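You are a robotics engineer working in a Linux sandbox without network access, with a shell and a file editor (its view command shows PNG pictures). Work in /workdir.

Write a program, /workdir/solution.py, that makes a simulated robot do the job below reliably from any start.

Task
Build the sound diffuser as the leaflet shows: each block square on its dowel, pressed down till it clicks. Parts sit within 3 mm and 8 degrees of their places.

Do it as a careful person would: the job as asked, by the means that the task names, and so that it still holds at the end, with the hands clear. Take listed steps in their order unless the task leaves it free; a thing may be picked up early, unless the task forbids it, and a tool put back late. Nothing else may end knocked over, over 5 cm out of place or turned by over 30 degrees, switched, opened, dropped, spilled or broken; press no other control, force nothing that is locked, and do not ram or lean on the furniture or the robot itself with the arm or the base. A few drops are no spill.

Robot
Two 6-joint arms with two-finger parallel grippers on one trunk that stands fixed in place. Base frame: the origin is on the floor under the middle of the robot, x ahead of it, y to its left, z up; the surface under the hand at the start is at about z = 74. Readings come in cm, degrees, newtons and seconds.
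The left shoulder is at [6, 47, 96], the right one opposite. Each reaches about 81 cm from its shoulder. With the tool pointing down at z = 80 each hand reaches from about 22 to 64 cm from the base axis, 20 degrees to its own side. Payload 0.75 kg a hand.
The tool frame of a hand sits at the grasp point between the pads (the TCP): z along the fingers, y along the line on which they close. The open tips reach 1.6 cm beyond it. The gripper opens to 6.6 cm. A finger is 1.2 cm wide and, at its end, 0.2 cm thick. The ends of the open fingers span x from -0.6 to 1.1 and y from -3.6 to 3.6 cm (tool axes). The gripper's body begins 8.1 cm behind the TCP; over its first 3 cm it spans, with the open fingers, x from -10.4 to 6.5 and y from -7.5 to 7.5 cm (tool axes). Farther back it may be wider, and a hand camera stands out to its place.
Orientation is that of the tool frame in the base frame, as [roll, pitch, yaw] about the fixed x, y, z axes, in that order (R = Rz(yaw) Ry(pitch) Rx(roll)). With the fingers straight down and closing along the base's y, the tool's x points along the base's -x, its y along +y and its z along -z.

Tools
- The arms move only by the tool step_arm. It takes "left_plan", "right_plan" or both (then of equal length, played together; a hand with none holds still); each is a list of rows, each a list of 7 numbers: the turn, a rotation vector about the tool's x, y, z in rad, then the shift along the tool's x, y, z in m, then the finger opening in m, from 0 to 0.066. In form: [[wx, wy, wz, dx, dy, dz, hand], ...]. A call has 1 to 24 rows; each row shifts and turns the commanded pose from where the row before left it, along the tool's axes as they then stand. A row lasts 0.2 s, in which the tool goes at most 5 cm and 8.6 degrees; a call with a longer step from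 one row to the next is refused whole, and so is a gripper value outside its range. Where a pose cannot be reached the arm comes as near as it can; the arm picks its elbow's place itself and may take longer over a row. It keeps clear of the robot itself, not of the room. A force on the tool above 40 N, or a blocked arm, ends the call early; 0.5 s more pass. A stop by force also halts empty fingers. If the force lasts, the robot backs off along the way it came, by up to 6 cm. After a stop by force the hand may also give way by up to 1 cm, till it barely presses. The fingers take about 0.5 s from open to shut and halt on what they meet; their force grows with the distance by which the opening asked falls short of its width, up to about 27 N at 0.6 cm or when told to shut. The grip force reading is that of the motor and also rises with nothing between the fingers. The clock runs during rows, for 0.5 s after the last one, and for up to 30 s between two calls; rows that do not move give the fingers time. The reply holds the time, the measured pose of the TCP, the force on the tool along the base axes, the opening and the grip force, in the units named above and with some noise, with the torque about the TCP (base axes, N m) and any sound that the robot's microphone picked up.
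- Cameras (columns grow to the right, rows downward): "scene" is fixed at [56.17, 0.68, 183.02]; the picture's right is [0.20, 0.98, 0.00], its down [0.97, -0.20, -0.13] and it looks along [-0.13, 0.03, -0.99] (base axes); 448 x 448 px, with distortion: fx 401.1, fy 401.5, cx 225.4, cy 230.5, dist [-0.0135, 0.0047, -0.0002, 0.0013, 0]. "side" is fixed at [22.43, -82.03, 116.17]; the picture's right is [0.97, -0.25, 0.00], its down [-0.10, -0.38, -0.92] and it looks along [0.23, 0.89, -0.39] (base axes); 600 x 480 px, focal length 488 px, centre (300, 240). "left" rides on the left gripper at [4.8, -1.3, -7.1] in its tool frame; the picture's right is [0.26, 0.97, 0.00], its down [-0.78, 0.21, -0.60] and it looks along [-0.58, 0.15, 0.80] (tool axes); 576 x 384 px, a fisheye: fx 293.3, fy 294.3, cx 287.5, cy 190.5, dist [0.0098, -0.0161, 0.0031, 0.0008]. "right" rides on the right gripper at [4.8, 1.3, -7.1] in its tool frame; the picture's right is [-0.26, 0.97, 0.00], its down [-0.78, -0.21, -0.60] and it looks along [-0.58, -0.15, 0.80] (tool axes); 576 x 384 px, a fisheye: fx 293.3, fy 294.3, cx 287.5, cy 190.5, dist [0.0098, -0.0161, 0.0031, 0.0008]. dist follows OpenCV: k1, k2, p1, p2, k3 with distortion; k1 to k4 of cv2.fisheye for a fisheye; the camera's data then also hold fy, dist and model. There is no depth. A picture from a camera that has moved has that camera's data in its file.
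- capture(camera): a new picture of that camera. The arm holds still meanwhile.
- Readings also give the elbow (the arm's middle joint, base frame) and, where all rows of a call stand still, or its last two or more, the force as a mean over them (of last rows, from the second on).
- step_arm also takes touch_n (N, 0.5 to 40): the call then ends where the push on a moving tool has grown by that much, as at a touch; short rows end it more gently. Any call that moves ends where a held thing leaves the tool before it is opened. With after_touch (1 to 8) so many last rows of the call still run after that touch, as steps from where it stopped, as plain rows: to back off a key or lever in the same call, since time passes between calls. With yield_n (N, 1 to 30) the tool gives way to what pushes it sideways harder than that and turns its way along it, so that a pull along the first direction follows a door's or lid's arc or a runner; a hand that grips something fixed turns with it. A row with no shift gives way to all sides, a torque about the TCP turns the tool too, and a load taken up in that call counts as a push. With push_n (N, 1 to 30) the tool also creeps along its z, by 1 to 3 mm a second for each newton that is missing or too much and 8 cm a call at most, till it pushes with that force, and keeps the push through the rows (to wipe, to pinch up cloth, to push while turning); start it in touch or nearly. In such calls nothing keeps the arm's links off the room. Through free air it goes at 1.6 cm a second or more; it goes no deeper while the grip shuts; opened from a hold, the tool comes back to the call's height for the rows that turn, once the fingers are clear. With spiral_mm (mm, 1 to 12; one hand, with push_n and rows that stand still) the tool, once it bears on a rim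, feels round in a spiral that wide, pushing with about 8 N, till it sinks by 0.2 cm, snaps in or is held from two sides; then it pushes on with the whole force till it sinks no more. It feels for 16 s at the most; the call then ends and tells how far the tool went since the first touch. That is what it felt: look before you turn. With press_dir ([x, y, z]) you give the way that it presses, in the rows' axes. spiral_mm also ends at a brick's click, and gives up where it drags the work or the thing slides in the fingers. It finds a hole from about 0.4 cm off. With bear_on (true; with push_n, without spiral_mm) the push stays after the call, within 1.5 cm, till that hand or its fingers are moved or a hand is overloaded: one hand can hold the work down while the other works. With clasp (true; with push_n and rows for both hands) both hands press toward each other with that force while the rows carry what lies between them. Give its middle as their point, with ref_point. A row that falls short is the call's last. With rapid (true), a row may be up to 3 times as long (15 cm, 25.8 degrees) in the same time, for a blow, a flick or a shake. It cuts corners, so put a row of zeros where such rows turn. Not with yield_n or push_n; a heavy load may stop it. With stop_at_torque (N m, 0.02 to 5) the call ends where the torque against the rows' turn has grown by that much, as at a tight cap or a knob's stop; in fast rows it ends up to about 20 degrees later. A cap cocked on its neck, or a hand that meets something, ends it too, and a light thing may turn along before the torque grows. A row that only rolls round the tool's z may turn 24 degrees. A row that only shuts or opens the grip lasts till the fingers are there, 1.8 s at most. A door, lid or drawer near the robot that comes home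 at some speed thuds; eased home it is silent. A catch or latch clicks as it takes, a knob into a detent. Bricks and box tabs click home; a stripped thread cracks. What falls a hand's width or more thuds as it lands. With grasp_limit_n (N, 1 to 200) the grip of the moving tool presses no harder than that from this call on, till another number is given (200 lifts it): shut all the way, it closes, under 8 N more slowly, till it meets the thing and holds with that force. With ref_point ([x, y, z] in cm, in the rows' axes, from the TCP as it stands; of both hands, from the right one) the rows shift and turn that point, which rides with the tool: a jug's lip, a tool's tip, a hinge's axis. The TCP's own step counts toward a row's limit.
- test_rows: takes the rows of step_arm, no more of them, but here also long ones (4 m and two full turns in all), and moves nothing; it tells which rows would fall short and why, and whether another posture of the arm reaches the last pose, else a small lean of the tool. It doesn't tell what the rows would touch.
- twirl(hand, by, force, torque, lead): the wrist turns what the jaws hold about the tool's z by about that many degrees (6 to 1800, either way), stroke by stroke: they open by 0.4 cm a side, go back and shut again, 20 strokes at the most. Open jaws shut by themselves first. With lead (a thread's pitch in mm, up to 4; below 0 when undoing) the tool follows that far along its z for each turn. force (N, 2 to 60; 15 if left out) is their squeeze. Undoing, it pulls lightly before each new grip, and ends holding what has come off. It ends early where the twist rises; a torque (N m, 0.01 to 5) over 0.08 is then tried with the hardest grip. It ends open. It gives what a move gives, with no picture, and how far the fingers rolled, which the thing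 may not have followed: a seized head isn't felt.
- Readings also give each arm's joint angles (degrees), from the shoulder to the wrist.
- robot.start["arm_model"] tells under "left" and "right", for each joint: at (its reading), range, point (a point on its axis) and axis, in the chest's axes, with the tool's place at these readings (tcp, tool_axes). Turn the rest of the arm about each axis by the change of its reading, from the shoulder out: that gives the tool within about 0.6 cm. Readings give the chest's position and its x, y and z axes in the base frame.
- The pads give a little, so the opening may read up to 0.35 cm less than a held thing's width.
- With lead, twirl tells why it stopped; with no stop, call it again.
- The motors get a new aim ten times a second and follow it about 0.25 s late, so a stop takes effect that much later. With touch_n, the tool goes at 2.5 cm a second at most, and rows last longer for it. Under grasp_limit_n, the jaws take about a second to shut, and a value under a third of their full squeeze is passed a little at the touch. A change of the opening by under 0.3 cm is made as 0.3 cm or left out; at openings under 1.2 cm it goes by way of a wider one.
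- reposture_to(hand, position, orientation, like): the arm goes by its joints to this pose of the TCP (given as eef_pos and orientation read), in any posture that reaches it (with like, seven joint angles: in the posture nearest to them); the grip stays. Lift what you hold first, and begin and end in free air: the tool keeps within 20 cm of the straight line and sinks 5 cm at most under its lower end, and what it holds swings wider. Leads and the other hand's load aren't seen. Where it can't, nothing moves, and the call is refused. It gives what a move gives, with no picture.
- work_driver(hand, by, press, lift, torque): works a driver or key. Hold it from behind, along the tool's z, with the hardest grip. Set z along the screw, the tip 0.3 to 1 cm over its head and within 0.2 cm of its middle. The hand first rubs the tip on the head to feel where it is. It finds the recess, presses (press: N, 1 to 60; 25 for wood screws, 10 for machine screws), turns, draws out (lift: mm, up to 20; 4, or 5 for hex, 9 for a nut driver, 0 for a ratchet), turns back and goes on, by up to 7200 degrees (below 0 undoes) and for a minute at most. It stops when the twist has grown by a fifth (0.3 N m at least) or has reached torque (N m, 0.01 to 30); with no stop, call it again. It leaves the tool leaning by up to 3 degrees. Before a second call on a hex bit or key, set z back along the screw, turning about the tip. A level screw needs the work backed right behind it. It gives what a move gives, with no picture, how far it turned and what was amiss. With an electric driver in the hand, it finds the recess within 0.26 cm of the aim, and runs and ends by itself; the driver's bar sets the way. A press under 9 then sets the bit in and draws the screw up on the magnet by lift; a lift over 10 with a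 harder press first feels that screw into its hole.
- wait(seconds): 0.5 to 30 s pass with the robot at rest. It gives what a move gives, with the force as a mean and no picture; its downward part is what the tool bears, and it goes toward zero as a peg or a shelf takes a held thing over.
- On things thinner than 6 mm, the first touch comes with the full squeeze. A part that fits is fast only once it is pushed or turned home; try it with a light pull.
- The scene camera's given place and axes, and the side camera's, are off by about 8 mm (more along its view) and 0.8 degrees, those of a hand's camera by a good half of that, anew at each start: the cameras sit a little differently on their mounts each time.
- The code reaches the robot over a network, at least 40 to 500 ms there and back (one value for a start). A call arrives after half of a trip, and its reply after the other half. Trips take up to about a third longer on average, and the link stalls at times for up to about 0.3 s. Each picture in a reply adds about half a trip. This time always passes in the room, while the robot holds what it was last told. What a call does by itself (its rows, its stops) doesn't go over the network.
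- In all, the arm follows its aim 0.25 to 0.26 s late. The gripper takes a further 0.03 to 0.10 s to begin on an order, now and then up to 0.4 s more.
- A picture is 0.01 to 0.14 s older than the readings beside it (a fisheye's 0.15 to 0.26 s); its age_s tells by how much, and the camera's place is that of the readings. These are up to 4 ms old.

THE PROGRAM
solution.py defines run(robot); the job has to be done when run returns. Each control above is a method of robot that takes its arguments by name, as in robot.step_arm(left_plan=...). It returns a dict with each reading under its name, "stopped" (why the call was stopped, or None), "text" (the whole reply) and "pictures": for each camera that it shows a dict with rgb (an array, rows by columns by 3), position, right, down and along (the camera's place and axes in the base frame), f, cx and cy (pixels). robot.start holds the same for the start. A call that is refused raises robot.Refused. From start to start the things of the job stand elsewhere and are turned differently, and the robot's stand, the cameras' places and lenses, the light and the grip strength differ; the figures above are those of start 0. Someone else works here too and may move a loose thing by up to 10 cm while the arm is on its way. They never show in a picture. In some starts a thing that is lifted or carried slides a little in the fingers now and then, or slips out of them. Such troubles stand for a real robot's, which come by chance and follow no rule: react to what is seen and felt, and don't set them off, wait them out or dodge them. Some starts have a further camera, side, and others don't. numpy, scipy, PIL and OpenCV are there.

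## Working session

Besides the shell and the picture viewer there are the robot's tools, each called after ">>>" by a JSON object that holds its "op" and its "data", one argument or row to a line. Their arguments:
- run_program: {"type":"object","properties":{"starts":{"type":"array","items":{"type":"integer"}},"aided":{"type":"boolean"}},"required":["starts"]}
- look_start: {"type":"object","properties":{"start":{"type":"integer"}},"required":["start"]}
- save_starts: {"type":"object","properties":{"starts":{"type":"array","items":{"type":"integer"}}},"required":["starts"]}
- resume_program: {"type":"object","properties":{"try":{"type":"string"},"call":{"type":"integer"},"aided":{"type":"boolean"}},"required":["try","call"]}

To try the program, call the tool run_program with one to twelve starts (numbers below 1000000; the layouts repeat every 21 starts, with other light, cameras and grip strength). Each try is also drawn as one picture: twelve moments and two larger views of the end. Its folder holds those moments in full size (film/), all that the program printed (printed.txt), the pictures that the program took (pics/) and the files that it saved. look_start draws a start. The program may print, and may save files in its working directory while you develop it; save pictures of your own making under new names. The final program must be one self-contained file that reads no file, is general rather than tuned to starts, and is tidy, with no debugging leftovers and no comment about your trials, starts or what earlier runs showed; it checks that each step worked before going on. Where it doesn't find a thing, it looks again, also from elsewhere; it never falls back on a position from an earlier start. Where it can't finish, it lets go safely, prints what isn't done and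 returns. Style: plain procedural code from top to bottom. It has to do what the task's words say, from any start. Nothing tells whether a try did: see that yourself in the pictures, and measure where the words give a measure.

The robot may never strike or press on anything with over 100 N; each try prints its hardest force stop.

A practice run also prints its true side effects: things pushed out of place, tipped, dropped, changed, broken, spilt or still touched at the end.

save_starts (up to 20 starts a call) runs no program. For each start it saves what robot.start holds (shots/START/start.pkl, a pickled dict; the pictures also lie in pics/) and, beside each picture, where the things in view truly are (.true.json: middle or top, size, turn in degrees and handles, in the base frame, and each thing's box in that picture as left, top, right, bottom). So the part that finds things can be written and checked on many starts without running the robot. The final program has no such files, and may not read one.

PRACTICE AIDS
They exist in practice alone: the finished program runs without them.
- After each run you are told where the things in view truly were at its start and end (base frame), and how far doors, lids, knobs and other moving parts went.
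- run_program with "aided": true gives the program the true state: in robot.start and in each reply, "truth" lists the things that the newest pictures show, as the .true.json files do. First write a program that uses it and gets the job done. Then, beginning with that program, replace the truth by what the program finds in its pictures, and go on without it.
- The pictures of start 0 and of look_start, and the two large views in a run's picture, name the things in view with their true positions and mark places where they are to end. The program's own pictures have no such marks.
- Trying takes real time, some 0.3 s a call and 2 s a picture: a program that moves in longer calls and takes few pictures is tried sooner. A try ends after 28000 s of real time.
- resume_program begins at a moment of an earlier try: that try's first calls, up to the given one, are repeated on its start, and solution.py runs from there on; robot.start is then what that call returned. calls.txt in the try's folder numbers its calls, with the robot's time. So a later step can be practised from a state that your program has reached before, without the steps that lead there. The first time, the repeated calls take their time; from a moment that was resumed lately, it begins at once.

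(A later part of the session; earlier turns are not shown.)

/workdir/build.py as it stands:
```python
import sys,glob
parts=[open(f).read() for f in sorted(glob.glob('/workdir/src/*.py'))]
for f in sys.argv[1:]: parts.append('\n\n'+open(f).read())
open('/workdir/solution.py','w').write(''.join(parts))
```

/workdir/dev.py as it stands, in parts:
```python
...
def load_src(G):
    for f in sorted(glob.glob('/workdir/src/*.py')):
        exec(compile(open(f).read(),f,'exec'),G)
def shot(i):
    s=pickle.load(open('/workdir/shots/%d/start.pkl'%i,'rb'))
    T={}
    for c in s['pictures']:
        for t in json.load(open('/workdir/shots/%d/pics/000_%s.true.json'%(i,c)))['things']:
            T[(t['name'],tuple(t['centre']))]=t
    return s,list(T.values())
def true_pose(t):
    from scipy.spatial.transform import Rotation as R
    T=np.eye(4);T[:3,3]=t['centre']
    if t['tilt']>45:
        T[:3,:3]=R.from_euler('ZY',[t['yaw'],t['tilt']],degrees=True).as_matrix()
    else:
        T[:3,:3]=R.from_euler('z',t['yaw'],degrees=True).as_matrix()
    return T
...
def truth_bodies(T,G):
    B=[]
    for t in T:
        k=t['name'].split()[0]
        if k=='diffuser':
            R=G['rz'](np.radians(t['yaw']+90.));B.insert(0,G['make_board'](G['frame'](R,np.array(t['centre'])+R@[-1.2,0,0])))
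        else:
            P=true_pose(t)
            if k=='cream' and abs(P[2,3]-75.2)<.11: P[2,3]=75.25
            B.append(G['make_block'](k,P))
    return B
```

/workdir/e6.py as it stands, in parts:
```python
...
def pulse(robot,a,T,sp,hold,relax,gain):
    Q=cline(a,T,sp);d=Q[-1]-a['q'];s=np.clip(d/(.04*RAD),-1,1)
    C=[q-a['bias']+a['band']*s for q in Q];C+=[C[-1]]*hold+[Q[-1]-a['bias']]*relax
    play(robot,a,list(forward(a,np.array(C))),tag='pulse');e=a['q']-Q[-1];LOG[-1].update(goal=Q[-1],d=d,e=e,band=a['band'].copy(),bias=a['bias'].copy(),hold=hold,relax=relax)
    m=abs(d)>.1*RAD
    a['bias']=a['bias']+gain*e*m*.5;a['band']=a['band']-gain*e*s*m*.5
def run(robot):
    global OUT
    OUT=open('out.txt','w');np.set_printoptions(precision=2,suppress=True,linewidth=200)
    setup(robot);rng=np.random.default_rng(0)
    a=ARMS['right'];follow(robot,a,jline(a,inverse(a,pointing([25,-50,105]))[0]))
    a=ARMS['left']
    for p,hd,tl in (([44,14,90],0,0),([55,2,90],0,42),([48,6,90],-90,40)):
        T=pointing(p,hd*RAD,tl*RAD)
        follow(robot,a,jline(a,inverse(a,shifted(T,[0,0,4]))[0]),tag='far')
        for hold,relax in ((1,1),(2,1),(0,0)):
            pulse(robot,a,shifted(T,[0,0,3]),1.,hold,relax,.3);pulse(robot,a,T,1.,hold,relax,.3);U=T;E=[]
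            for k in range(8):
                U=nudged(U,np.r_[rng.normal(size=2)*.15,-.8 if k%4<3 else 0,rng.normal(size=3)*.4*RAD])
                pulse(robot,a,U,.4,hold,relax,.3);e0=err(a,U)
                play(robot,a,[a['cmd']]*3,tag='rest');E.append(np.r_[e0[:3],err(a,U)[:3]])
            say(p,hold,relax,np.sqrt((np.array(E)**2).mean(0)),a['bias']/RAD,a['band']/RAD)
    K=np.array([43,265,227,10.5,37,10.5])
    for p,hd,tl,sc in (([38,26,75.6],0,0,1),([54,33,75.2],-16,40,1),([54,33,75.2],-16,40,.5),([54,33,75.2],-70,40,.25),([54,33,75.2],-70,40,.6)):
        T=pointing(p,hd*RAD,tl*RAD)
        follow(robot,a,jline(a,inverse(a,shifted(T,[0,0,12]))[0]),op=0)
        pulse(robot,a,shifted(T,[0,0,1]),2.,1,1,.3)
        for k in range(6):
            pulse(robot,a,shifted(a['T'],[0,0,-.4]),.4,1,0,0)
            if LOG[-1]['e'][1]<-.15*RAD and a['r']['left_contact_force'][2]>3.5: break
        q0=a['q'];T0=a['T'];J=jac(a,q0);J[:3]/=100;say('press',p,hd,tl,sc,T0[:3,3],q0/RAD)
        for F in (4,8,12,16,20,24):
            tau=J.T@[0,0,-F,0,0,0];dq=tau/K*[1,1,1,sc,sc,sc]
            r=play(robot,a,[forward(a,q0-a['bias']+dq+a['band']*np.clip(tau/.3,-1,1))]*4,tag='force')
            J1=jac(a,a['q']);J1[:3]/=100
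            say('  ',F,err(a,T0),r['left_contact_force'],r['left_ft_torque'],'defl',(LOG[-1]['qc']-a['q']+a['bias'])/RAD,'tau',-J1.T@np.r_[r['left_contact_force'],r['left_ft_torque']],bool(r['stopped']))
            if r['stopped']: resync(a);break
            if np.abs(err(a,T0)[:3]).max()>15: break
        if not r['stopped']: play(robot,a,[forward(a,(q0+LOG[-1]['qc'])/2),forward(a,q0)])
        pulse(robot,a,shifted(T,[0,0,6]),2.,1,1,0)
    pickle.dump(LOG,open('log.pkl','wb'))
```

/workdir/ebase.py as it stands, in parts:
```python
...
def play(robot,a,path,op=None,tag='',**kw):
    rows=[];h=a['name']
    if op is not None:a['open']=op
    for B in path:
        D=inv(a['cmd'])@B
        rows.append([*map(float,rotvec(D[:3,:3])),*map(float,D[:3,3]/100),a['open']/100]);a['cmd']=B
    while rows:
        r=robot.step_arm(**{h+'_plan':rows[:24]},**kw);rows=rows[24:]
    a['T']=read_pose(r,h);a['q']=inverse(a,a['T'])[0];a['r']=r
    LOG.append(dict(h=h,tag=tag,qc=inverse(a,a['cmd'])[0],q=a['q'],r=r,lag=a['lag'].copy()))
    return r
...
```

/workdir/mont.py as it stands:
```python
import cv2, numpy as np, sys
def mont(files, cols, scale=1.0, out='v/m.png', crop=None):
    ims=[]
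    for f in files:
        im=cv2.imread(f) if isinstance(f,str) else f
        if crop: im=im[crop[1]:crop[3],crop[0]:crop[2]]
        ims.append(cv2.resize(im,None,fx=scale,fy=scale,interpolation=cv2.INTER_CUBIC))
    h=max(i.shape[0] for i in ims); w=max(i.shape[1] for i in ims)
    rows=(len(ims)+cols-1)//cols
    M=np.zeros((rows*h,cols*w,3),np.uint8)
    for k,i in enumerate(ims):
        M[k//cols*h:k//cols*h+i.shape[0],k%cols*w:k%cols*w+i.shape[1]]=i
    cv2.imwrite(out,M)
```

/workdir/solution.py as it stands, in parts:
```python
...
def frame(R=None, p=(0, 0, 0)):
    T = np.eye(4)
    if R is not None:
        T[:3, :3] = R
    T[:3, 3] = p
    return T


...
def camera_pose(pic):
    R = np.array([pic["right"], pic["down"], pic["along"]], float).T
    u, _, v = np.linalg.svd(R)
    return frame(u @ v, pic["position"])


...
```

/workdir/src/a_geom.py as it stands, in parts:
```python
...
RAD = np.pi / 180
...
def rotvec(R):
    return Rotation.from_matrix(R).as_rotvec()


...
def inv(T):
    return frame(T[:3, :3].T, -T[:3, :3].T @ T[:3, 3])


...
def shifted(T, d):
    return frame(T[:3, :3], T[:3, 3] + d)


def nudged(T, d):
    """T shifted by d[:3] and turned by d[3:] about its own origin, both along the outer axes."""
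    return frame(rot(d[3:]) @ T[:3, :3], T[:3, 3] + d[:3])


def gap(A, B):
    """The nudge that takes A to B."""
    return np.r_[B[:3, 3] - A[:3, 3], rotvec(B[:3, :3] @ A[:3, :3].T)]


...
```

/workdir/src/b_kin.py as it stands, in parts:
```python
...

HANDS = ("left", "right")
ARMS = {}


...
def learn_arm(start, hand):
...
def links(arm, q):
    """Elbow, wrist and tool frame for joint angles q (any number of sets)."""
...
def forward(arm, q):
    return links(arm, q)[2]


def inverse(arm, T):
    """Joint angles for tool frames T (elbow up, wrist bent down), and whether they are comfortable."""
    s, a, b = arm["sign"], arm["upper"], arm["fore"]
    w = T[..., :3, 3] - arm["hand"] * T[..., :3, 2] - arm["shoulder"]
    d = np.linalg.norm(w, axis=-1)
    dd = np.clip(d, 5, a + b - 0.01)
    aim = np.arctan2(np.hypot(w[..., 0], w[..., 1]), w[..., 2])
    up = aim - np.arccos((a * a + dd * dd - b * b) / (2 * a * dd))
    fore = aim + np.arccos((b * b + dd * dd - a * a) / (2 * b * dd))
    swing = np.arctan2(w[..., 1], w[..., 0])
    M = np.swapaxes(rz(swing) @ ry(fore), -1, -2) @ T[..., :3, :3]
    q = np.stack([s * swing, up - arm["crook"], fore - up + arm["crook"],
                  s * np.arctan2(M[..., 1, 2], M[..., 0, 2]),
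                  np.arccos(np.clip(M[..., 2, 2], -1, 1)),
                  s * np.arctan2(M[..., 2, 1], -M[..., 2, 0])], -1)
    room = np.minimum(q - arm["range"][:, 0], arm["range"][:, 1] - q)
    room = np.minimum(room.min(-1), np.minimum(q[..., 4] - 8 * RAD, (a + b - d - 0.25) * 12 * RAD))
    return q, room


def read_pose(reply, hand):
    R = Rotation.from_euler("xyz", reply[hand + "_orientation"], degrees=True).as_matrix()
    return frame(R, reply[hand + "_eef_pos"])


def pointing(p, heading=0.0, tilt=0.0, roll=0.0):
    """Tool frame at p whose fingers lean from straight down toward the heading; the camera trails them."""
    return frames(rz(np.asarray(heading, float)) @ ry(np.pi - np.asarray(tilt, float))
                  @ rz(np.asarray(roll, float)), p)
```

```bash
cd /workdir; cat runs/009_start2/out.txt | cut -c1-330
```

```text
[44, 14, 90] 1 1 [0.62 0.63 1.47 0.56 0.65 1.41] [ 0.07  0.61 -0.22 -0.04  0.23  0.17] [0.17 1.19 0.37 0.19 0.18 0.3 ]
[44, 14, 90] 2 1 [0.59 0.59 1.15 0.57 0.54 1.11] [ 0.04  0.63 -0.1  -0.05  0.04  0.07] [0.2  1.17 0.34 0.13 0.04 0.32]
[44, 14, 90] 0 0 [0.61 0.28 0.87 0.89 0.37 0.98] [ 0.06  0.75 -0.14 -0.02  0.11  0.03] [0.19 1.18 0.43 0.16 0.2  0.17]
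[55, 2, 90] 1 1 [0.65 0.96 2.08 0.59 0.87 2.06] [ 0.05  1.28 -0.8   0.15  0.34 -0.14] [0.2  1.35 0.44 0.11 0.45 0.3 ]
[55, 2, 90] 2 1 [0.52 0.62 2.18 0.56 0.55 2.14] [ 0.07  1.43 -1.08  0.11  0.69 -0.23] [0.19 1.21 0.38 0.12 0.44 0.21]
[55, 2, 90] 0 0 [0.77 0.8  1.47 0.78 0.73 1.26] [ 0.1   1.53 -1.13  0.09  0.67 -0.21] [0.18 1.34 0.45 0.29 0.33 0.32]
[48, 6, 90] 1 1 [1.07 0.55 1.4  1.06 0.56 1.32] [ 0.15  0.79 -0.29 -0.33  0.11  0.38] [0.17 1.24 0.4  0.29 0.28 0.41]
[48, 6, 90] 2 1 [0.84 0.5  1.09 0.81 0.45 0.92] [ 0.16  0.82 -0.27 -0.38  0.01  0.51] [0.17 1.22 0.44 0.15 0.16 0.26]
[48, 6, 90] 0 0 [0.32 0.66 0.44 0.41 0.72 0.69] [ 0.18  0.81 -0.32 -0.39  0.05  0.52] [0.22 1.27 0.43 0.16 0.25 0.28]
press [38, 26, 75.6] 0 0 1 [37.75 26.18 75.63] [ 33.21  29.11 113.14   0.04  38.34  33.28]
   4 [ 0.   0.1  0.   0.1  0.1 -0. ] [1.0, -0.3, 15.3] [-0.04, 0.16, -0.02] defl [-0.    1.51  0.68  0.04 -0.21 -0.04] tau [ 0.09  5.9   3.1  -0.02  0.05  0.02] False
   8 [-0.1  0.1  0.   0.1  0.  -0. ] [2.6, 0.3, 20.7] [0.11, 0.26, -0.02] defl [-0.04  1.89  0.78  0.13 -0.1  -0.14] tau [0.62 7.99 4.36 0.2  0.08 0.02] False
   12 [ 0.   0.1 -0.1  0.1  0.  -0. ] [2.0, -1.7, 23.1] [0.05, 0.2, 0.02] defl [-0.03  2.19  0.98  0.13 -0.12 -0.14] tau [-0.1   9.1   5.14 -0.09  0.27 -0.02] False
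   16 [ 0.   0.2 -0.1 -0.1 -0.   0. ] [2.4, -0.6, 25.3] [0.0, 0.12, -0.04] defl [ 0.07  2.57  1.06 -0.14  0.03  0.17] tau [0.27 9.98 5.52 0.09 0.32 0.04] False
   20 [ 0.   0.2 -0.1 -0.1 -0.2  0. ] [2.0, 0.1, 31.1] [-0.01, 0.16, -0.06] defl [ 0.01  2.97  1.1   0.04  0.25 -0.02] tau [ 0.39 12.01  6.24  0.13  0.16  0.06] False
   24 [ 0.   0.3 -0.1 -0.1 -0.3  0. ] [3.2, -2.3, 28.8] [-0.1, 0.09, -0.02] defl [-0.    3.34  1.2   0.12  0.36 -0.11] tau [-0.09 11.71  6.94 -0.08  0.74  0.02] False
press [54, 33, 75.2] -16 40 1 [54.28 32.77 75.74] [  16.5    35.66  114.09 -178.53    9.97 -179.85]
   4 [ 0.1 -0.2  0.  -0.   0.3  0.1] [-0.4, 0.9, 13.0] [-0.02, -0.2, -0.05] defl [-0.04  1.67  0.88 -0.33 -0.59  0.15] tau [ 0.33  6.61  3.58  0.04 -1.77  0.06] False
   8 [ 0.1 -0.1  0.1 -0.2  0.4  0.3] [6.5, -1.0, 12.8] [-0.08, -0.29, 0.04] defl [ 0.    2.12  1.15  0.09 -1.39 -0.53] tau [ 0.48  8.07  6.57 -0.05 -2.94 -0.03] False
   12 [-0.2 -0.4  0.1  0.   0.7  0.6] [11.0, -1.3, 16.3] [-0.11, -0.4, 0.02] defl [  -0.19    2.62    1.62   -2.41   -1.55 -358.28] tau [ 0.96 10.83  9.48 -0.03 -4.19 -0.01] False
   16 [-0.5 -0.2  0.1 -0.   0.9  0.3] [12.7, -3.9, 18.2] [-0.09, -0.5, -0.02] defl [-0.05  3.11  1.93 -0.34 -2.06 -0.05] tau [-0.09 12.35 11.08  0.07 -4.86  0.05] False
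   20 [-1.3 -0.1  0.1  0.1  1.3  0.6] [14.6, -3.4, 22.9] [-0.15, -0.57, 0.0] defl [  -0.16    3.66    2.26   -2.23   -2.3  -358.5 ] tau [ 0.44 15.12 13.17  0.03 -5.79  0.01] False
   24 [-1.7  0.   0.1 -0.1  1.7  0.2] [19.1, -4.7, 25.9] [-0.16, -0.63, 0.0] defl [   0.12    4.16    2.61 -356.99   -2.67   -3.31] tau [ 0.45 17.62 16.01 -0.03 -6.94  0.02] False
press [54, 33, 75.2] -16 40 0.5 [53.82 33.29 75.94] [  15.74   34.63  114.86  176.02    8.51 -175.8 ]
   4 [-7.  -5.2  0.3 -3.7  3.9 -1.6] [8.6, 6.4, 14.1] [-0.01, -0.2, 0.03] defl [  1.39   2.31   1.17  48.35   0.12 -49.33] tau [ 4.27  8.48  6.87 -0.41 -0.54  0.02] False
   8 [-7.5 -5.6  0.3 -3.1  3.8 -2.4] [9.3, 4.8, 16.4] [-0.01, -0.31, 0.02] defl [  1.35   2.78   1.43  48.58  -0.22 -49.31] tau [ 3.61  9.93  8.05 -0.41 -1.04  0.06] False
   12 [-8.8 -5.8  0.2 -2.6  4.  -3.3] [12.8, 3.6, 17.5] [-0.01, -0.3, -0.02] defl [  1.37   3.32   1.68  51.84  -0.52 -52.33] tau [ 3.5  11.18  9.87 -0.45 -1.21  0.09] False
   16 [-9.  -6.   0.1 -2.   3.9 -3.7] [15.2, 2.2, 21.3] [-0.06, -0.41, -0.02] defl [  1.21   3.77   1.95  49.93  -0.61 -50.67] tau [ 3.18 13.69 12.14 -0.52 -1.99  0.08] False
   20 [-9.8 -6.5  0.2 -1.5  4.  -4.3] [16.8, 1.7, 23.0] [-0.06, -0.37, -0.04] defl [  1.11   4.29   2.23  51.39  -0.79 -52.24] tau [ 3.17 14.8  13.26 -0.54 -2.05  0.09] False
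   24 [-10.1  -6.7   0.1  -0.9   3.8  -4.8] [19.7, 0.3, 26.1] [-0.08, -0.44, -0.08] defl [  0.96   4.74   2.47  49.33  -0.9  -50.26] tau [ 2.89 17.02 15.49 -0.56 -2.79  0.13] False
```

```bash
cd /workdir; python3 - <<'EOF'
s=open('e6.py').read()
s=s.replace("for p,hd,tl in (([44,14,90],0,0),([55,2,90],0,42),([48,6,90],-90,40)):","for p,hd,tl in (([44,14,90],0,0),):")
s=s.replace("for hold,relax in ((1,1),(2,1),(0,0)):","for hold,relax in ((0,1),):")
s=s.replace("K=np.array([43,265,227,10.5,37,10.5])","K=np.array([100,255,400,50,120,50])")
s=s.replace("(([38,26,75.6],0,0,1),([54,33,75.2],-16,40,1),([54,33,75.2],-16,40,.5),([54,33,75.2],-70,40,.25),([54,33,75.2],-70,40,.6))","(([38,26,75.6],0,0,1),([54,33,75.2],-80,40,1),([54,33,75.2],-80,40,.4),([38,26,75.2],150,25,1),([53,15,76.4],-90,45,.6))")
s=s.replace("dq=tau/K*[1,1,1,sc,sc,sc]","dq=tau/K*[1,1,1,sc,1,sc]")
s=s.replace("for F in (4,8,12,16,20,24):","for F in (0,5,10,15,20,25):").replace("np.clip(tau/.3,-1,1)","np.clip((J.T@[0,0,-10,0,0,0])/.5,-1,1)")
s=s.replace("        q0=a['q'];T0","        pulse(robot,a,shifted(a['T'],[0,0,.1]),.4,1,1,0)\n        q0=a['q'];T0")
open('e6.py','w').write(s)
s=open('ebase.py').read()
s=s.replace("""        D=inv(a['cmd'])@B
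        rows.append([*map(float,rotvec(D[:3,:3])),*map(float,D[:3,3]/100),a['open']/100]);a['cmd']=B""","""        g=gap(a['cmd'],B);n=int(max(np.linalg.norm(g[:3])/4.8,np.linalg.norm(g[3:])/(8.3*RAD)))+1;A=a['cmd']
        for k in range(1,n+1):
            C=nudged(A,g*k/n);D=inv(a['cmd'])@C
            rows.append([*map(float,rotvec(D[:3,:3])),*map(float,D[:3,3]/100),a['open']/100]);a['cmd']=C""")
open('ebase.py','w').write(s)
EOF
python3 build.py ebase.py eaid.py e6.py; python3 -c "import solution"
```

```text
(no output)
```

>>> {"op": "run_program", "data": {
  "starts": [2],
  "aided": true
}}

```text
start 2: the program ran to its end; ended at 150 s after 81 calls; force stops 0; side effects: none; picture: runs/010_start2/film.png
truly, at the start (base frame, cm): diffuser board middle [49.5, 7.0, 74.6], turned -90.0 degrees; cream diffuser block middle [31.3, 5.2, 75.2], turned -10.0 degrees; cream diffuser block middle [30.7, -14.0, 75.2], turned 176.0 degrees; cream diffuser block middle [50.6, -7.4, 75.2], turned 155.0 degrees; cream diffuser block middle [33.7, -2.5, 75.2], turned -3.0 degrees; orange diffuser block middle [37.1, 35.8, 76.0], turned 161.0 degrees; orange diffuser block middle [33.5, 17.8, 76.0], turned 105.0 degrees; orange diffuser block middle [56.0, 41.8, 76.0], turned -21.0 degrees; orange diffuser block middle [58.7, -13.8, 76.0], turned -21.0 degrees; teal diffuser block middle [59.9, 22.7, 76.0], turned 73.0 degrees; teal diffuser block middle [39.4, -19.6, 76.0], turned 18.0 degrees; teal diffuser block middle [44.7, 41.4, 76.0], turned 83.0 degrees; teal diffuser block middle [40.1, -11.3, 76.0], turned -155.0 degrees; brown diffuser block middle [48.1, 25.0, 76.0], turned -39.0 degrees; brown diffuser block middle [62.8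, 34.4, 76.0], turned 172.0 degrees; brown diffuser block middle [59.2, -25.7, 76.0], turned 106.0 degrees
truly, at the end (base frame, cm): diffuser board middle [49.4, 7.1, 74.6], turned -90.0 degrees; cream diffuser block middle [31.3, 5.2, 75.2], turned -10.0 degrees; cream diffuser block middle [30.7, -14.0, 75.2], turned 176.0 degrees; cream diffuser block middle [50.6, -7.4, 75.2], turned 155.0 degrees; cream diffuser block middle [33.7, -2.5, 75.2], turned -3.0 degrees; orange diffuser block middle [37.1, 35.8, 76.0], turned 161.0 degrees; orange diffuser block middle [33.5, 17.8, 76.0], turned 105.0 degrees; orange diffuser block middle [56.0, 41.8, 76.0], turned -21.0 degrees; orange diffuser block middle [58.7, -13.8, 76.0], turned -21.0 degrees; teal diffuser block middle [59.9, 22.7, 76.0], turned 73.0 degrees; teal diffuser block middle [39.4, -19.6, 76.0], turned 18.0 degrees; teal diffuser block middle [44.7, 41.4, 76.0], turned 83.0 degrees; teal diffuser block middle [40.1, -11.3, 76.0], turned -155.0 degrees; brown diffuser block middle [48.1, 25.0, 76.0], turned -39.0 degrees; brown diffuser block middle [62.8, 34.4, 76.0], turned 172.0 degrees; brown diffuser block middle [59.2, -25.7, 76.0], turned 106.0 degrees
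```

```bash
cd /workdir; cat runs/010_start2/out.txt | cut -c1-330
```

```text
[44, 14, 90] 0 1 [0.39 0.87 0.77 0.36 0.81 0.82] [ 0.08  0.51 -0.3  -0.08  0.37  0.2 ] [0.17 1.27 0.38 0.19 0.21 0.39]
press [38, 26, 75.6] 0 0 1 [37.57 26.23 75.66] [ 33.34  29.03 113.22  -0.1   38.76  33.51]
   0 [-1.   0.7 -0.2  0.1  0.1  0.1] [2.3, -0.8, 10.3] [0.06, -0.01, -0.04] defl [-0.01  1.31  0.16  0.04 -0.03 -0.14] tau [0.18 4.34 2.85 0.14 0.41 0.04] False
   5 [-0.9  0.7 -0.3  0.1  0.   0.1] [3.8, -1.6, 17.2] [0.01, 0.17, -0.01] defl [-0.03  1.75  0.24  0.13  0.08 -0.23] tau [0.27 7.16 4.71 0.06 0.6  0.01] False
   10 [-0.9  0.8 -0.3  0.1  0.   0.1] [2.7, -0.7, 21.6] [0.13, 0.21, -0.03] defl [-0.02  2.18  0.35  0.13  0.08 -0.22] tau [0.31 8.43 4.78 0.14 0.2  0.03] False
   15 [-0.9  0.8 -0.3  0.1 -0.1  0.1] [3.3, -0.6, 26.5] [0.04, 0.32, 0.02] defl [-0.05  2.64  0.41  0.22  0.19 -0.32] tau [ 0.51 10.32  5.82  0.07  0.24 -0.02] False
   20 [-0.9  0.8 -0.3  0.   0.   0.1] [0.6, -0.3, 21.9] [-0.09, -0.07, -0.02] defl [ 0.03  3.05  0.57  0.    0.14 -0.07] tau [0.01 8.49 4.33 0.01 0.16 0.02] False
   25 [-0.8  0.9 -0.4  0.   0.   0.1] [3.7, -1.2, 34.2] [0.05, 0.35, -0.03] defl [ 0.05  3.46  0.7   0.    0.15 -0.05] tau [ 0.36 13.33  7.45  0.06  0.31  0.03] False
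press [54, 33, 75.2] -80 40 1 [53.96 32.79 76.3 ] [   1.69   44.38   92.34   56.3    50.22 -118.88]
   0 [ 0.2  0.1 -0.4 -0.  -0.  -0.1] [-0.4, -0.7, 1.6] [-0.05, 0.05, -0.04] defl [ 0.02  1.17  0.42 -0.08 -0.36  0.03] tau [-0.43  0.65  0.18 -0.17 -0.32 -0.01] False
   5 [ 0.   0.  -1.5  0.1  0.  -0.1] [-3.6, 1.0, 10.4] [-0.04, 0.1, -0.04] defl [-0.03  1.61  0.57 -0.57 -0.37  0.07] tau [-0.07  4.21  0.96 -0.49 -1.23 -0.04] False
   10 [ 0.   0.  -1.5  0.1 -0.1 -0.1] [-2.1, 1.8, 13.3] [0.04, 0.03, 0.04] defl [-0.03  2.17  0.7  -1.11 -0.48  0.17] tau [ 0.61  5.98  2.24 -0.81 -0.96 -0.05] False
   15 [ 0.   0.1 -1.6  0.1  0.  -0.1] [1.0, 0.2, 17.6] [-0.07, 0.0, 0.0] defl [-0.01  2.69  0.91 -1.58 -0.67  0.08] tau [ 0.24  8.71  4.43 -1.66 -0.97 -0.01] False
   20 [ 0.1  0.1 -1.6  0.2  0.  -0.1] [-0.4, -1.5, 21.4] [-0.1, -0.04, 0.07] defl [-0.05  3.24  1.11 -1.94 -0.79 -0.06] tau [-0.71 10.33  4.85 -2.08 -1.56 -0.04] False
   25 [ 0.2  0.1 -1.7  0.2 -0.  -0.2] [1.3, 0.6, 27.3] [-0.17, 0.06, -0.05] defl [-0.04  3.74  1.34 -2.41 -0.98  0.06] tau [ 0.42 13.41  6.72 -2.52 -1.61 -0.02] False
press [54, 33, 75.2] -80 40 0.4 [53.94 32.78 76.17] [   2.02   44.19   92.55   55.58   49.35 -118.33]
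   0 [-0.2  0.1 -0.4  0.1  0.1 -0.1] [-2.1, 0.7, 4.6] [0.02, 0.01, 0.0] defl [-0.01  1.29  0.31  0.01 -0.32 -0.13] tau [ 0.04  1.79  0.27 -0.13 -0.54 -0.  ] False
   5 [-0.1  0.1 -0.5  0.1  0.2  0.2] [-0.5, 1.8, 10.1] [-0.06, 0.05, -0.06] defl [-0.02  1.83  0.45 -0.24 -0.4  -0.4 ] tau [ 0.73  4.73  2.09 -0.66 -0.6   0.01] False
   10 [ 0.   0.2 -0.6  0.1  0.2  0.2] [-4.2, 1.5, 15.2] [0.06, -0.02, 0.09] defl [-0.    2.35  0.65 -0.43 -0.55 -0.39] tau [ 0.21  6.53  1.96 -0.82 -1.34 -0.05] False
   15 [ 0.1  0.2 -0.7 -0.   0.2  0.3] [-2.7, 2.2, 20.3] [-0.05, 0.05, -0.04] defl [ 0.02  2.89  0.74 -0.86 -0.62 -0.17] tau [ 0.63  9.23  3.63 -1.31 -1.51 -0.01] False
   20 [ 0.1  0.2 -0.7 -0.   0.2  0.3] [-2.4, 3.7, 25.2] [0.02, 0.1, -0.09] defl [ 0.02  3.43  0.91 -1.05 -0.77 -0.17] tau [ 1.34 11.6   4.81 -1.54 -1.62  0.01] False
   25 [ 0.2  0.4 -0.8 -0.3  0.3  0.8] [-2.8, 2.9, 28.8] [-0.11, 0.05, -0.1] defl [ 0.1   3.97  0.94 -1.65 -0.84 -0.3 ] tau [ 0.89 13.32  5.56 -1.97 -2.05  0.03] False
press [38, 26, 75.2] 150 25 1 [ 35.61  24.59 100.76] [  34.1    30.55   65.44    6.8   125.18 -158.61]
   0 [-0.5 -0.4  1.9  0.1 -0.2  0.6] [2.1, -0.9, -2.2] [-0.02, -0.08, 0.02] defl [ 0.01  2.78  0.52 -0.33 -1.7  -0.72] tau [ 0.22 -0.85  0.11  0.14  0.7  -0.03] False
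   5 [-0.5 -0.5  2.3  0.1 -0.2  0.5] [2.2, -1.8, -1.0] [0.07, 0.03, -0.02] defl [-0.02  3.18  0.74 -0.39 -2.1  -0.66] tau [-0.06 -0.58  0.27  0.02  0.5  -0.02] False
   10 [ 0.5 -1.5  1.2 -0.2 -0.7  0.6] [3.1, -1.8, 0.7] [0.0, 0.05, -0.02] defl [-0.03  3.62  0.85 -0.54 -1.87 -0.69] tau [ 0.14  0.04  0.72 -0.01  0.41  0.03] False
   15 [ 0.8 -1.9 -0.5 -0.3 -0.9  0.6] [4.0, -1.9, 1.7] [0.08, 0.08, -0.02] defl [-0.03  4.04  0.74 -0.66 -1.73 -0.71] tau [ 0.32  0.32  0.97  0.09  0.33 -0.01] False
   20 [ 1.2 -2.  -1.2 -0.3 -1.1  0.6] [1.0, -1.0, 0.7] [-0.02, 0.12, -0.01] defl [-0.08  4.45  0.81 -0.6  -1.84 -0.68] tau [-0.08  0.11  0.28 -0.14  0.04  0.05] False
   25 [ 1.7 -1.8 -2.4 -0.2 -1.3  0.6] [0.2, 0.1, 0.5] [-0.04, 0.0, 0.0] defl [-0.06  4.87  0.77 -0.56 -1.84 -0.68] tau [ 0.07  0.2   0.13 -0.01 -0.03  0.02] False
press [53, 15, 76.4] -90 45 0.6 [51.81 16.4  79.89] [  20.28   43.12   88.68   64.33   45.35 -115.2 ]
   0 [-11.8   9.7 -18.2   1.9   1.2   1.3] [3.4, -1.8, -0.9] [-0.04, 0.08, -0.05] defl [ 0.03  2.99 -3.11 -0.63  1.03  1.1 ] tau [ 0.15  0.15  1.06 -0.3   0.41 -0.02] False
```

```bash
cd /workdir; cat > t5.py <<'EOF'
from dev import *
load_src(globals())
L=pickle.load(open('runs/010_start2/log.pkl','rb'))
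for i,l in enumerate(L):
    if i>=len(L)-24 and l['tag']!='force': print(i,l['tag'],l['qc']/RAD,l['q']/RAD,l['r']['left_eef_pos'],[x[:200] for x in l['r']['text'].split('\n') if not x.startswith(('left_','right','chest','clock'))])
EOF
python3 t5.py; grep -n "" runs/010_start2/calls.txt | sed -n 52,58p | cut -c1-200
```

```text
57  [  32.72   27.8    87.26    0.44   87.73 -177.81] [  32.25   29.72   87.45    1.66   86.98 -175.29] [38.3, 25.91, 87.19] ['left hand out of reach, approached as far as the arm can: row 24 (row 24: joint 6 at its end (1 is at the shoulder); short by 0.3 cm and 3.0 degrees)', "left joints allow a turn about the tool's z of: [0.0, -350.0]"]
58 pulse [ 32.96  41.21  90.35   0.13  73.37 179.89] [  32.78   33.63   88.94    1.23   81.73 -175.27] [38.25, 25.7, 83.34] ['left hand out of reach, approached as far as the arm can: row 3 (row 3: joint 6 at its end (1 is at the shoulder); short by 1.8 cm and 1.0 degrees)', "left joints allow a turn about the tool's z of: [0.0, -350.0]"]
59 pulse [  33.07   37.25   89.79    0.19   78.71 -178.08] [  32.99   32.83   87.61    1.25   87.42 -173.34] [37.46, 26.03, 85.13] ["left joints allow a turn about the tool's z of: [0.0, -340.0]"]
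60 pulse [  33.28   36.43   88.5     0.2    84.39 -176.15] [  33.14   32.34   85.66    1.54   93.16 -171.4 ] [36.88, 26.17, 87.0] ["left joints allow a turn about the tool's z of: [0.0, -340.0]"]
61 pulse [  33.43   35.91   86.58    0.49   90.12 -174.27] [  33.26   32.     83.5     2.03   98.77 -169.38] [36.37, 26.22, 88.88] ["left joints allow a turn about the tool's z of: [0.0, -340.0]"]
62 pulse [  33.54   35.55   84.46    0.97   95.72 -172.36] [  33.47   32.     80.79    2.75  104.4  -167.2 ] [35.96, 26.05, 90.78] ["left joints allow a turn about the tool's z of: [0.0, -340.0]"]
63 pulse [  33.76   35.52   81.79    1.66  101.34 -170.35] [  33.64   31.94   77.24    3.68  110.32 -164.92] [35.77, 25.72, 93.08] ["left joints allow a turn about the tool's z of: [10.0, -340.0]"]
64 pulse [  33.93   35.43   78.29    2.55  107.25 -168.27] [  33.86   31.96   72.54    4.97  116.61 -162.48] [35.74, 25.16, 95.81] ["left joints allow a turn about the tool's z of: [10.0, -330.0]"]
65 pulse [  34.14   32.55   72.71    3.93  115.91 -165.04] [  34.1    30.55   65.44    6.8   125.18 -158.61] [35.61, 24.59, 100.76] ['left hand out of reach, approached as far as the arm can: row 2 (row 2: joint 5 at its end (1 is at the shoulder); short by 1.4 cm and 0.0 degrees)', "left joints allow a turn about the tool's z of: [10.0, -330.0]"]
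72  [  34.1    30.55   65.44    6.8   125.18 -158.61] [  34.14   29.27   65.69    7.6   125.72 -156.42] [35.2, 24.58, 101.66] ['left hand out of reach, approached as far as the arm can: row 2 (row 2: joint 5 at its end (1 is at the shoulder); short by 2.1 cm and 1.0 degrees)', "left joints allow a turn about the tool's z of: [10.0, -330.0]"]
73 pulse [ 32.94  36.43  90.3    0.09  78.3  179.62] [  33.45   32.37   88.21    0.76   85.75 -175.08] [37.6, 25.78, 84.99] ['left hand out of reach, approached as far as the arm can: row 10 (row 10: joint 6 at its end (1 is at the shoulder); short by 1.9 cm and 3.0 degrees)', "left joints allow a turn about the tool's z of: [0.0, -350.0]"]
74  [ 20.94  41.77  77.41  50.73  55.05 -97.71] [ 21.3   36.8   78.34  45.35  55.62 -88.76] [53.15, 16.01, 88.44] ["left joints allow a turn about the tool's z of: [80.0, -260.0]"]
75 pulse [  20.59   53.08   77.88   64.57   51.22 -118.7 ] [  20.42   48.04   82.7    61.03   48.84 -111.55] [52.22, 15.73, 77.96] ["left joints allow a turn about the tool's z of: [60.0, -280.0]"]
76 pulse [  20.27   54.32   81.67   66.23   48.47 -121.69] [  20.46   47.29   85.74   63.63   46.21 -114.35] [51.83, 16.09, 77.39] ["left joints allow a turn about the tool's z of: [60.0, -290.0]"]
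77 pulse [  20.31   49.97   85.3    68.49   47.49 -123.53] [  20.28   43.12   88.68   64.33   45.35 -115.2 ] [51.81, 16.4, 79.89] ["left joints allow a turn about the tool's z of: [60.0, -290.0]"]
79  [  20.28   43.12   88.68   64.33   45.35 -115.2 ] [  20.23   39.24   91.52   59.01   43.57 -105.79] [51.31, 17.7, 81.07] ["left joints allow a turn about the tool's z of: [70.0, -280.0]"]
80 pulse [  20.65   47.46   78.55   60.75   54.28 -112.56] [  20.45   43.59   81.49   56.93   53.12 -104.83] [52.24, 15.45, 82.36] ["left joints allow a turn about the tool's z of: [70.0, -280.0]"]
52:52 93.6 s step_arm
53:53 95.3 s step_arm
54:54 97.1 s step_arm
55:55 98.8 s step_arm
56:56 100.3 s step_arm
57:57 102.2 s step_arm
58:58 107.9 s step_arm
```

```bash
cd /workdir
cat > build.py <<'EOF'
import sys,glob
args=sys.argv[1:];final='--final' in args
text=''.join(open(f).read() for f in sorted(glob.glob('/workdir/src/*.py')))
if final: text=''.join(l for l in text.splitlines(True) if not l.rstrip().endswith('#dbg'))
else: text+='\n\n'+open('/workdir/dbg.py').read()
for f in args:
    if not f.startswith('--'): text+='\n\n'+open(f).read()
open('/workdir/solution.py','w').write(text)
compile(text,'solution.py','exec')
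EOF
cat > dbg.py <<'EOF'
import pickle, time
np.set_printoptions(precision=2,suppress=True,linewidth=220)
DBG={'out':None,'log':[],'t0':time.time()}
def say(*a):
    if DBG['out'] is None: DBG['out']=open('out.txt','w')
    print(*a,file=DBG['out']);DBG['out'].flush()
def dump(**k):
    with open('log.pkl','ab') as f: pickle.dump(k,f)
def deg(g): return np.r_[g[:3]*10,g[3:]/RAD].round(1)
EOF
python3 - <<'EOF'
s=open('/workdir/src/b_kin.py').read()
s=s.replace('''HANDS = ("left", "right")
ARMS = {}
''','''HANDS = ("left", "right")
''')
s=s.replace('''"""Joint angles for tool frames T (elbow up, wrist bent down), and whether they are comfortable."""''','''"""Joint angles for tool frames T (elbow up, wrist bent down), and the room left to the arm's limits."""''')
s=s.replace("np.minimum(q[..., 4] - 8 * RAD, (a + b - d - 0.25) * 12 * RAD))","np.minimum(q[..., 4] - 12 * RAD, (a + b - d - 0.3) * 8 * RAD))")
s+='''

def jacobian(arm, q):
    T = forward(arm, q)
    return np.array([gap(T, U) for U in forward(arm, q + 1e-5 * np.eye(6))]).T / 1e-5


# The readings miss the true pose by: joint offsets, sag, play, a shift of the arm's base and one of the tool.
FLAWS = np.r_[np.full(6, 2.5), 1, 0.3, 0.4, 2, 2, 2, np.full(6, 0.2)] * RAD
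FLAWS = np.r_[FLAWS, 0.3, 0.3, 0.6, np.full(3, 0.3 * RAD), np.full(3, 0.15), np.full(3, 0.5 * RAD)]


def joint_error(arm, q, flaws):
    elbow, wrist, T = links(arm, q + 1e-5 * np.r_[np.zeros((1, 6)), np.eye(6)])
    energy = 0.08 * elbow[:, 2] + 0.07 * wrist[:, 2] + 0.08 * (T[:, 2, 3] - 10 * T[:, 2, 2] - T[:, 2, 0])
    return flaws[:6] + flaws[6:12] * (energy[1:] - energy[0]) / 1e-5 + flaws[12:18] * arm["sense"]


def mounts(arm, flaws):
    base = nudged(frame(None, arm["shoulder"]), flaws[18:24]) @ frame(None, -arm["shoulder"])
    return base, nudged(np.eye(4), flaws[24:30])


def true_pose(arm, q=None, flaws=None):
    """Where the tool truly is at these readings of the joints."""
    q, flaws = arm["q"] if q is None else q, arm["flaws"] if flaws is None else flaws
    base, tool = mounts(arm, flaws)
    return base @ forward(arm, q + joint_error(arm, q, flaws)) @ tool


def joints_for(arm, T, near=None):
    """The readings at which the tool truly is at T, and the room left; the error is taken near a posture."""
    base, tool = mounts(arm, arm["flaws"])
    q, room = inverse(arm, inv(base) @ T @ inv(tool))
    q = q - joint_error(arm, q - arm["flaws"][:6] if near is None else near, arm["flaws"])
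    limits = np.minimum(q - arm["range"][:, 0], arm["range"][:, 1] - q).min(-1)
    return q, np.minimum(np.minimum(room + 4 * RAD, limits), np.minimum(reach_room(arm, q), reach_room(arm, q + arm["flaws"][:6])))
'''
s=s.replace('''    room = np.minimum(q - arm["range"][:, 0], arm["range"][:, 1] - q)
    room = np.minimum(room.min(-1), np.minimum(q[..., 4] - 12 * RAD, (a + b - d - 0.3) * 8 * RAD))
    return q, room
''','''    return q
''').replace('(elbow up, wrist bent down), and the room left to the arm\'s limits.','(elbow up, wrist bent down); the arm is straight where T is too far.')
s=s[:s.index('def joints_for')]+'''def joints_for(arm, T, near=None):
    """The readings at which the tool truly is at T; for many T, the error is taken near one posture."""
    base, tool = mounts(arm, arm["flaws"])
    q = inverse(arm, inv(base) @ T @ inv(tool))
    return q - joint_error(arm, q - arm["flaws"][:6] if near is None else near, arm["flaws"])


def room(arm, q):
    """How far (degrees) a posture is from the joints' ends, a straight elbow and a straight wrist."""
    ends = np.minimum(q - arm["range"][:, 0], arm["range"][:, 1] - q).min(-1) - 2 * RAD
    elbow = q[..., 2] + min(0, arm["flaws"][2]) - arm["crook"] - 14 * RAD
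    wrist = q[..., 4] + min(0, arm["flaws"][4]) - 14 * RAD
    return np.minimum(ends, np.minimum(elbow, wrist)) / RAD
'''
open('/workdir/src/b_kin.py','w').write(s)
EOF
cat > src/e_motion.py <<'EOF'


# ---------------------------------------------------------------- moving an arm

STIFFNESS = np.array([100, 255, 400, 60, 120, 50.0])
FRICTION = np.array([0.18, 1.22, 0.41, 0.18, 0.22, 0.30]) * RAD
DROOP = np.array([0.05, 0.60, -0.20, 0.0, 0.20, 0.05]) * RAD
WIDE_OPEN = 6.6


class Setback(Exception):
    """A step did not work out; the job goes on from a new look at things."""


def take_arm(robot, hand):
    arm = learn_arm(robot.start, hand)
    T = read_pose(robot.start, hand)
    arm.update(robot=robot, aim=T, q=inverse(arm, T), sense=np.zeros(6), flaws=np.zeros(len(FLAWS)),
               friction=FRICTION, droop=DROOP, opening=WIDE_OPEN, width=WIDE_OPEN, force=np.zeros(3),
               held=None, clicks=0, way=0.0, in_step=True,
               nominal_mount=inv(T) @ camera_pose(robot.start["pictures"][hand]))
    arm["mount"] = arm["nominal_mount"]
    return arm


def note_pose(arm, T):
    q = inverse(arm, T)
    arm["sense"] = np.clip(arm["sense"] + (q - arm["q"]) / (0.3 * RAD), -1, 1)
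    arm["way"] += np.abs(q - arm["q"]).max()
    arm["q"] = q


def note_reply(arm, reply):
    hand = arm["name"]
    note_pose(arm, read_pose(reply, hand))
    arm["width"], arm["force"] = reply[hand + "_opening"], np.array(reply[hand + "_contact_force"])
    heard = [line for line in reply["text"].split("\n") if line.startswith("heard")]
    arm["clicks"] += any("snap" in line or "click" in line for line in heard)
    DBG['clock'] = reply['clock']  #dbg
    if heard: say('      %s' % heard)  #dbg


def send(arm, poses, **options):
    """Command these tool poses, a row each or more where they lie too far apart."""
    rows = []
    for goal in poses:
        first, way = arm["aim"], gap(arm["aim"], goal)
        n = int(max(np.linalg.norm(way[:3]) / 4.8, np.linalg.norm(way[3:]) / (8.3 * RAD))) + 1
        for k in range(1, n + 1):
            pose = nudged(first, way * k / n)
            step = inv(arm["aim"]) @ pose
            rows.append(np.r_[rotvec(step[:3, :3]), step[:3, 3] / 100, min(arm["opening"] / 100, 0.066)].tolist())
            arm["aim"] = pose
    for k in range(0, len(rows), 24):
        reply = arm["robot"].step_arm(**{arm["name"] + "_plan": rows[k:k + 24]}, **options)
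        note_reply(arm, reply)
        if reply["stopped"] or "out of reach" in reply["text"]:
            say('      STOP', [x for x in reply['text'].split('\n') if not x.startswith(('left_', 'right_', 'chest'))])  #dbg
            arm["aim"], arm["in_step"] = read_pose(reply, arm["name"]), False
            if not options:
                raise Setback("the %s arm was stopped" % arm["name"])


def follow(arm, path, rest=0, learn=True):
    """Take the joints along a path, each aimed past its friction on the side to which it goes."""
    path = np.array(path)
    side = np.clip(np.diff(np.r_[[arm["q"]], path], axis=0) / (0.01 * RAD), -1, 1)
    side *= np.clip(np.abs(path - arm["q"]).max(0) / (0.05 * RAD), 0, 1)
    moved = np.abs(path[-1] - (path[-3] if len(path) > 2 else arm["q"])) > 0.1 * RAD
    aims = list(forward(arm, path - arm["droop"] + arm["friction"] * side))
    send(arm, aims + aims[-1:] * rest)
    dump(what='follow', hand=arm['name'], goal=path[-1], q=arm['q'], side=side[-1], moved=moved, droop=arm['droop'], friction=arm['friction'], learn=learn, n=len(path))  #dbg
    if learn:
        miss = np.clip(arm["q"] - path[-1], -0.8 * RAD, 0.8 * RAD) * moved
        arm["droop"] = DROOP + np.clip(arm["droop"] + 0.45 * miss - DROOP, -1.5 * RAD, 1.5 * RAD)
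        arm["friction"] = np.clip(arm["friction"] - 0.08 * miss * side[-1], 0.5 * FRICTION, 1.6 * FRICTION)


def paced(arm, corners, pace):
    """Rows along straight lines through these postures, slower at the two ends."""
    corners = np.array(corners)
    share = np.linspace(0, len(corners) - 1, 40 * (len(corners) - 1) + 1)
    dense = np.stack([np.interp(share, np.arange(len(corners)), c) for c in corners.T], 1)
    T = forward(arm, dense)
    shift = np.linalg.norm(np.diff(T[:, :3, 3], axis=0), axis=1)
    turn = np.linalg.norm(np.diff(T[:, :3, :3], axis=0), axis=(1, 2)) / np.sqrt(2)
    cost = np.max([shift / pace, turn / (7.5 * RAD), np.abs(np.diff(dense, axis=0)).max(1) / (9 * RAD)], 0)
    cost = np.r_[0, np.cumsum(cost + 1e-9)]
    n = int(cost[-1] + 0.6) + 2
    speed = np.minimum(1, np.minimum((np.arange(n) + 1) * 0.5, (n - np.arange(n)) ** 2 * 0.2))
    return np.stack([np.interp(np.cumsum(speed) / speed.sum() * cost[-1], cost, c) for c in dense.T], 1)


def line(arm, A, B, spacing=1.0):
    """Postures along the straight way from the true pose A to B, without the first."""
    way = gap(A, B)
    n = int(max(np.linalg.norm(way[:3]) / spacing, np.linalg.norm(way[3:]) / (4 * RAD))) + 1
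    return np.array([joints_for(arm, nudged(A, way * k / n)) for k in range(1, n + 1)])


def glide(arm, T, pace=1.0, rest=0, learn=True):
    path = line(arm, true_pose(arm), T, pace)
    if room(arm, path).min() < -4:
        raise Setback("a pose is out of the %s arm's reach" % arm["name"])
    if pace > 0.7:
        before = path[-2] if len(path) > 1 else arm["q"]
        path = np.r_[path[:-1], [0.3 * before + 0.7 * path[-1]], path[-1:]]
    follow(arm, path, rest, learn)


def set_fingers(arm, opening):
    arm["opening"] = opening
    send(arm, [arm["aim"]])


def bear_down(arm, newtons):
    """From where the tool bears on something, aim the soft joints so that it presses straight down."""
    lever = -jacobian(arm, arm["q"])[2] / 100
    aim = arm["q"] - arm["droop"] + newtons * lever / STIFFNESS + arm["friction"] * np.clip(lever * 20, -1, 1)
    now = inverse(arm, arm["aim"])
    send(arm, forward(arm, np.array([(now + aim) / 2, aim, aim])))


def ease_off(arm):
    send(arm, [forward(arm, arm["q"] - arm["droop"])] * 2)


def get_in_step(arm):
    """After a stop, give the robot a whole pose again, so that the rows start from a known one."""
    T = forward(arm, arm["q"] - arm["droop"])
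    angles = Rotation.from_matrix(T[:3, :3]).as_euler("xyz", degrees=True)
    try:
        reply = arm["robot"].reposture_to(hand=arm["name"], position=T[:3, 3].tolist(), orientation=angles.tolist(),
                                          like=np.insert(arm["q"] / RAD, 2, 0).tolist())
    except arm["robot"].Refused:
        return
    note_reply(arm, reply)
    arm["aim"], arm["in_step"] = read_pose(reply, arm["name"]) if reply["stopped"] else T, not reply["stopped"]
EOF
cat > e7.py <<'EOF'
def run(robot):
    arms=[take_arm(robot,h) for h in HANDS]
    def go(a,T): follow(a,paced(a,[a['q'],joints_for(a,T)],4.),rest=1)
    def park(a): go(a,pointing([25,50*np.sign(a['shoulder'][1]),105]))
    def snap(cam,a=None):
        c=robot.capture(camera=cam);dump(what='pic',cam=cam,pic=c['pictures'][cam],truth=c.get('truth'),sense=None if a is None else a['sense'],width=None if a is None else a['width'])
    dump(what='start',start=robot.start)
    for a in arms: park(a)
    snap('scene')
    for a in arms:
        s=np.sign(a['shoulder'][1])
        for p,hd,tl in (([42,40,92],-75,0),([50,22,93],-60,10),([38,8,93],-10,0),([36,18,92],40,0)):
            if s<0: p=[p[0],p[1]-8,p[2]];
            go(a,pointing([p[0],p[1]*s,p[2]],hd*s*RAD,tl*RAD));snap(a['name'],a)
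        if s>0:
            snap('scene');get_in_step(a);park(a)
EOF
python3 build.py e7.py; cat > t5.py <<'EOF'
from dev import *
load_src(globals())
class R: start=shot(2)[0]
for h in HANDS:
    a=take_arm(R,h);s=np.sign(a['shoulder'][1]);print(a['crook']/RAD)
    for p,hd,tl in (([42,40,92],-75,0),([50,22,93],-60,10),([38,8,93],-10,0),([36,18,92],40,0)):
        if s<0: p=[p[0],p[1]-8,p[2]];
        q=joints_for(a,pointing([p[0],p[1]*s,p[2]],hd*s*RAD,tl*RAD));print(q/RAD,room(a,q),len(paced(a,[a['q'],q],4.)))
EOF
sed -i 's/^def true_pose(t)/def truth_pose(t)/; s/P=true_pose(t)/P=truth_pose(t)/' dev.py; python3 t5.py
```

```text
11.230284104682935
[ 10.97   7.2  108.59   0.    64.21 -64.03] 50.213919860763056 14
[ 27.47  26.28  78.39   5.82  66.98 -34.42] 41.71798850903331 10
[50.61 31.92 68.34 -0.   79.74 40.61] 36.078527322948354 7
[44.   15.83 96.23 -0.   67.94 84.  ] 52.166376846129076 7
11.221458577460869
[ 22.64  11.18 103.03   0.    65.8  -52.36] 51.796383743652605 14
[ 35.38  35.25  63.18   4.35  72.52 -25.6 ] 32.7548035014061 11
[55.75 50.75 34.28 -0.   94.97 45.75] 9.060638813118098 6
[50.97 26.68 79.1  -0.   74.22 90.97] 41.32355378281001 7
```

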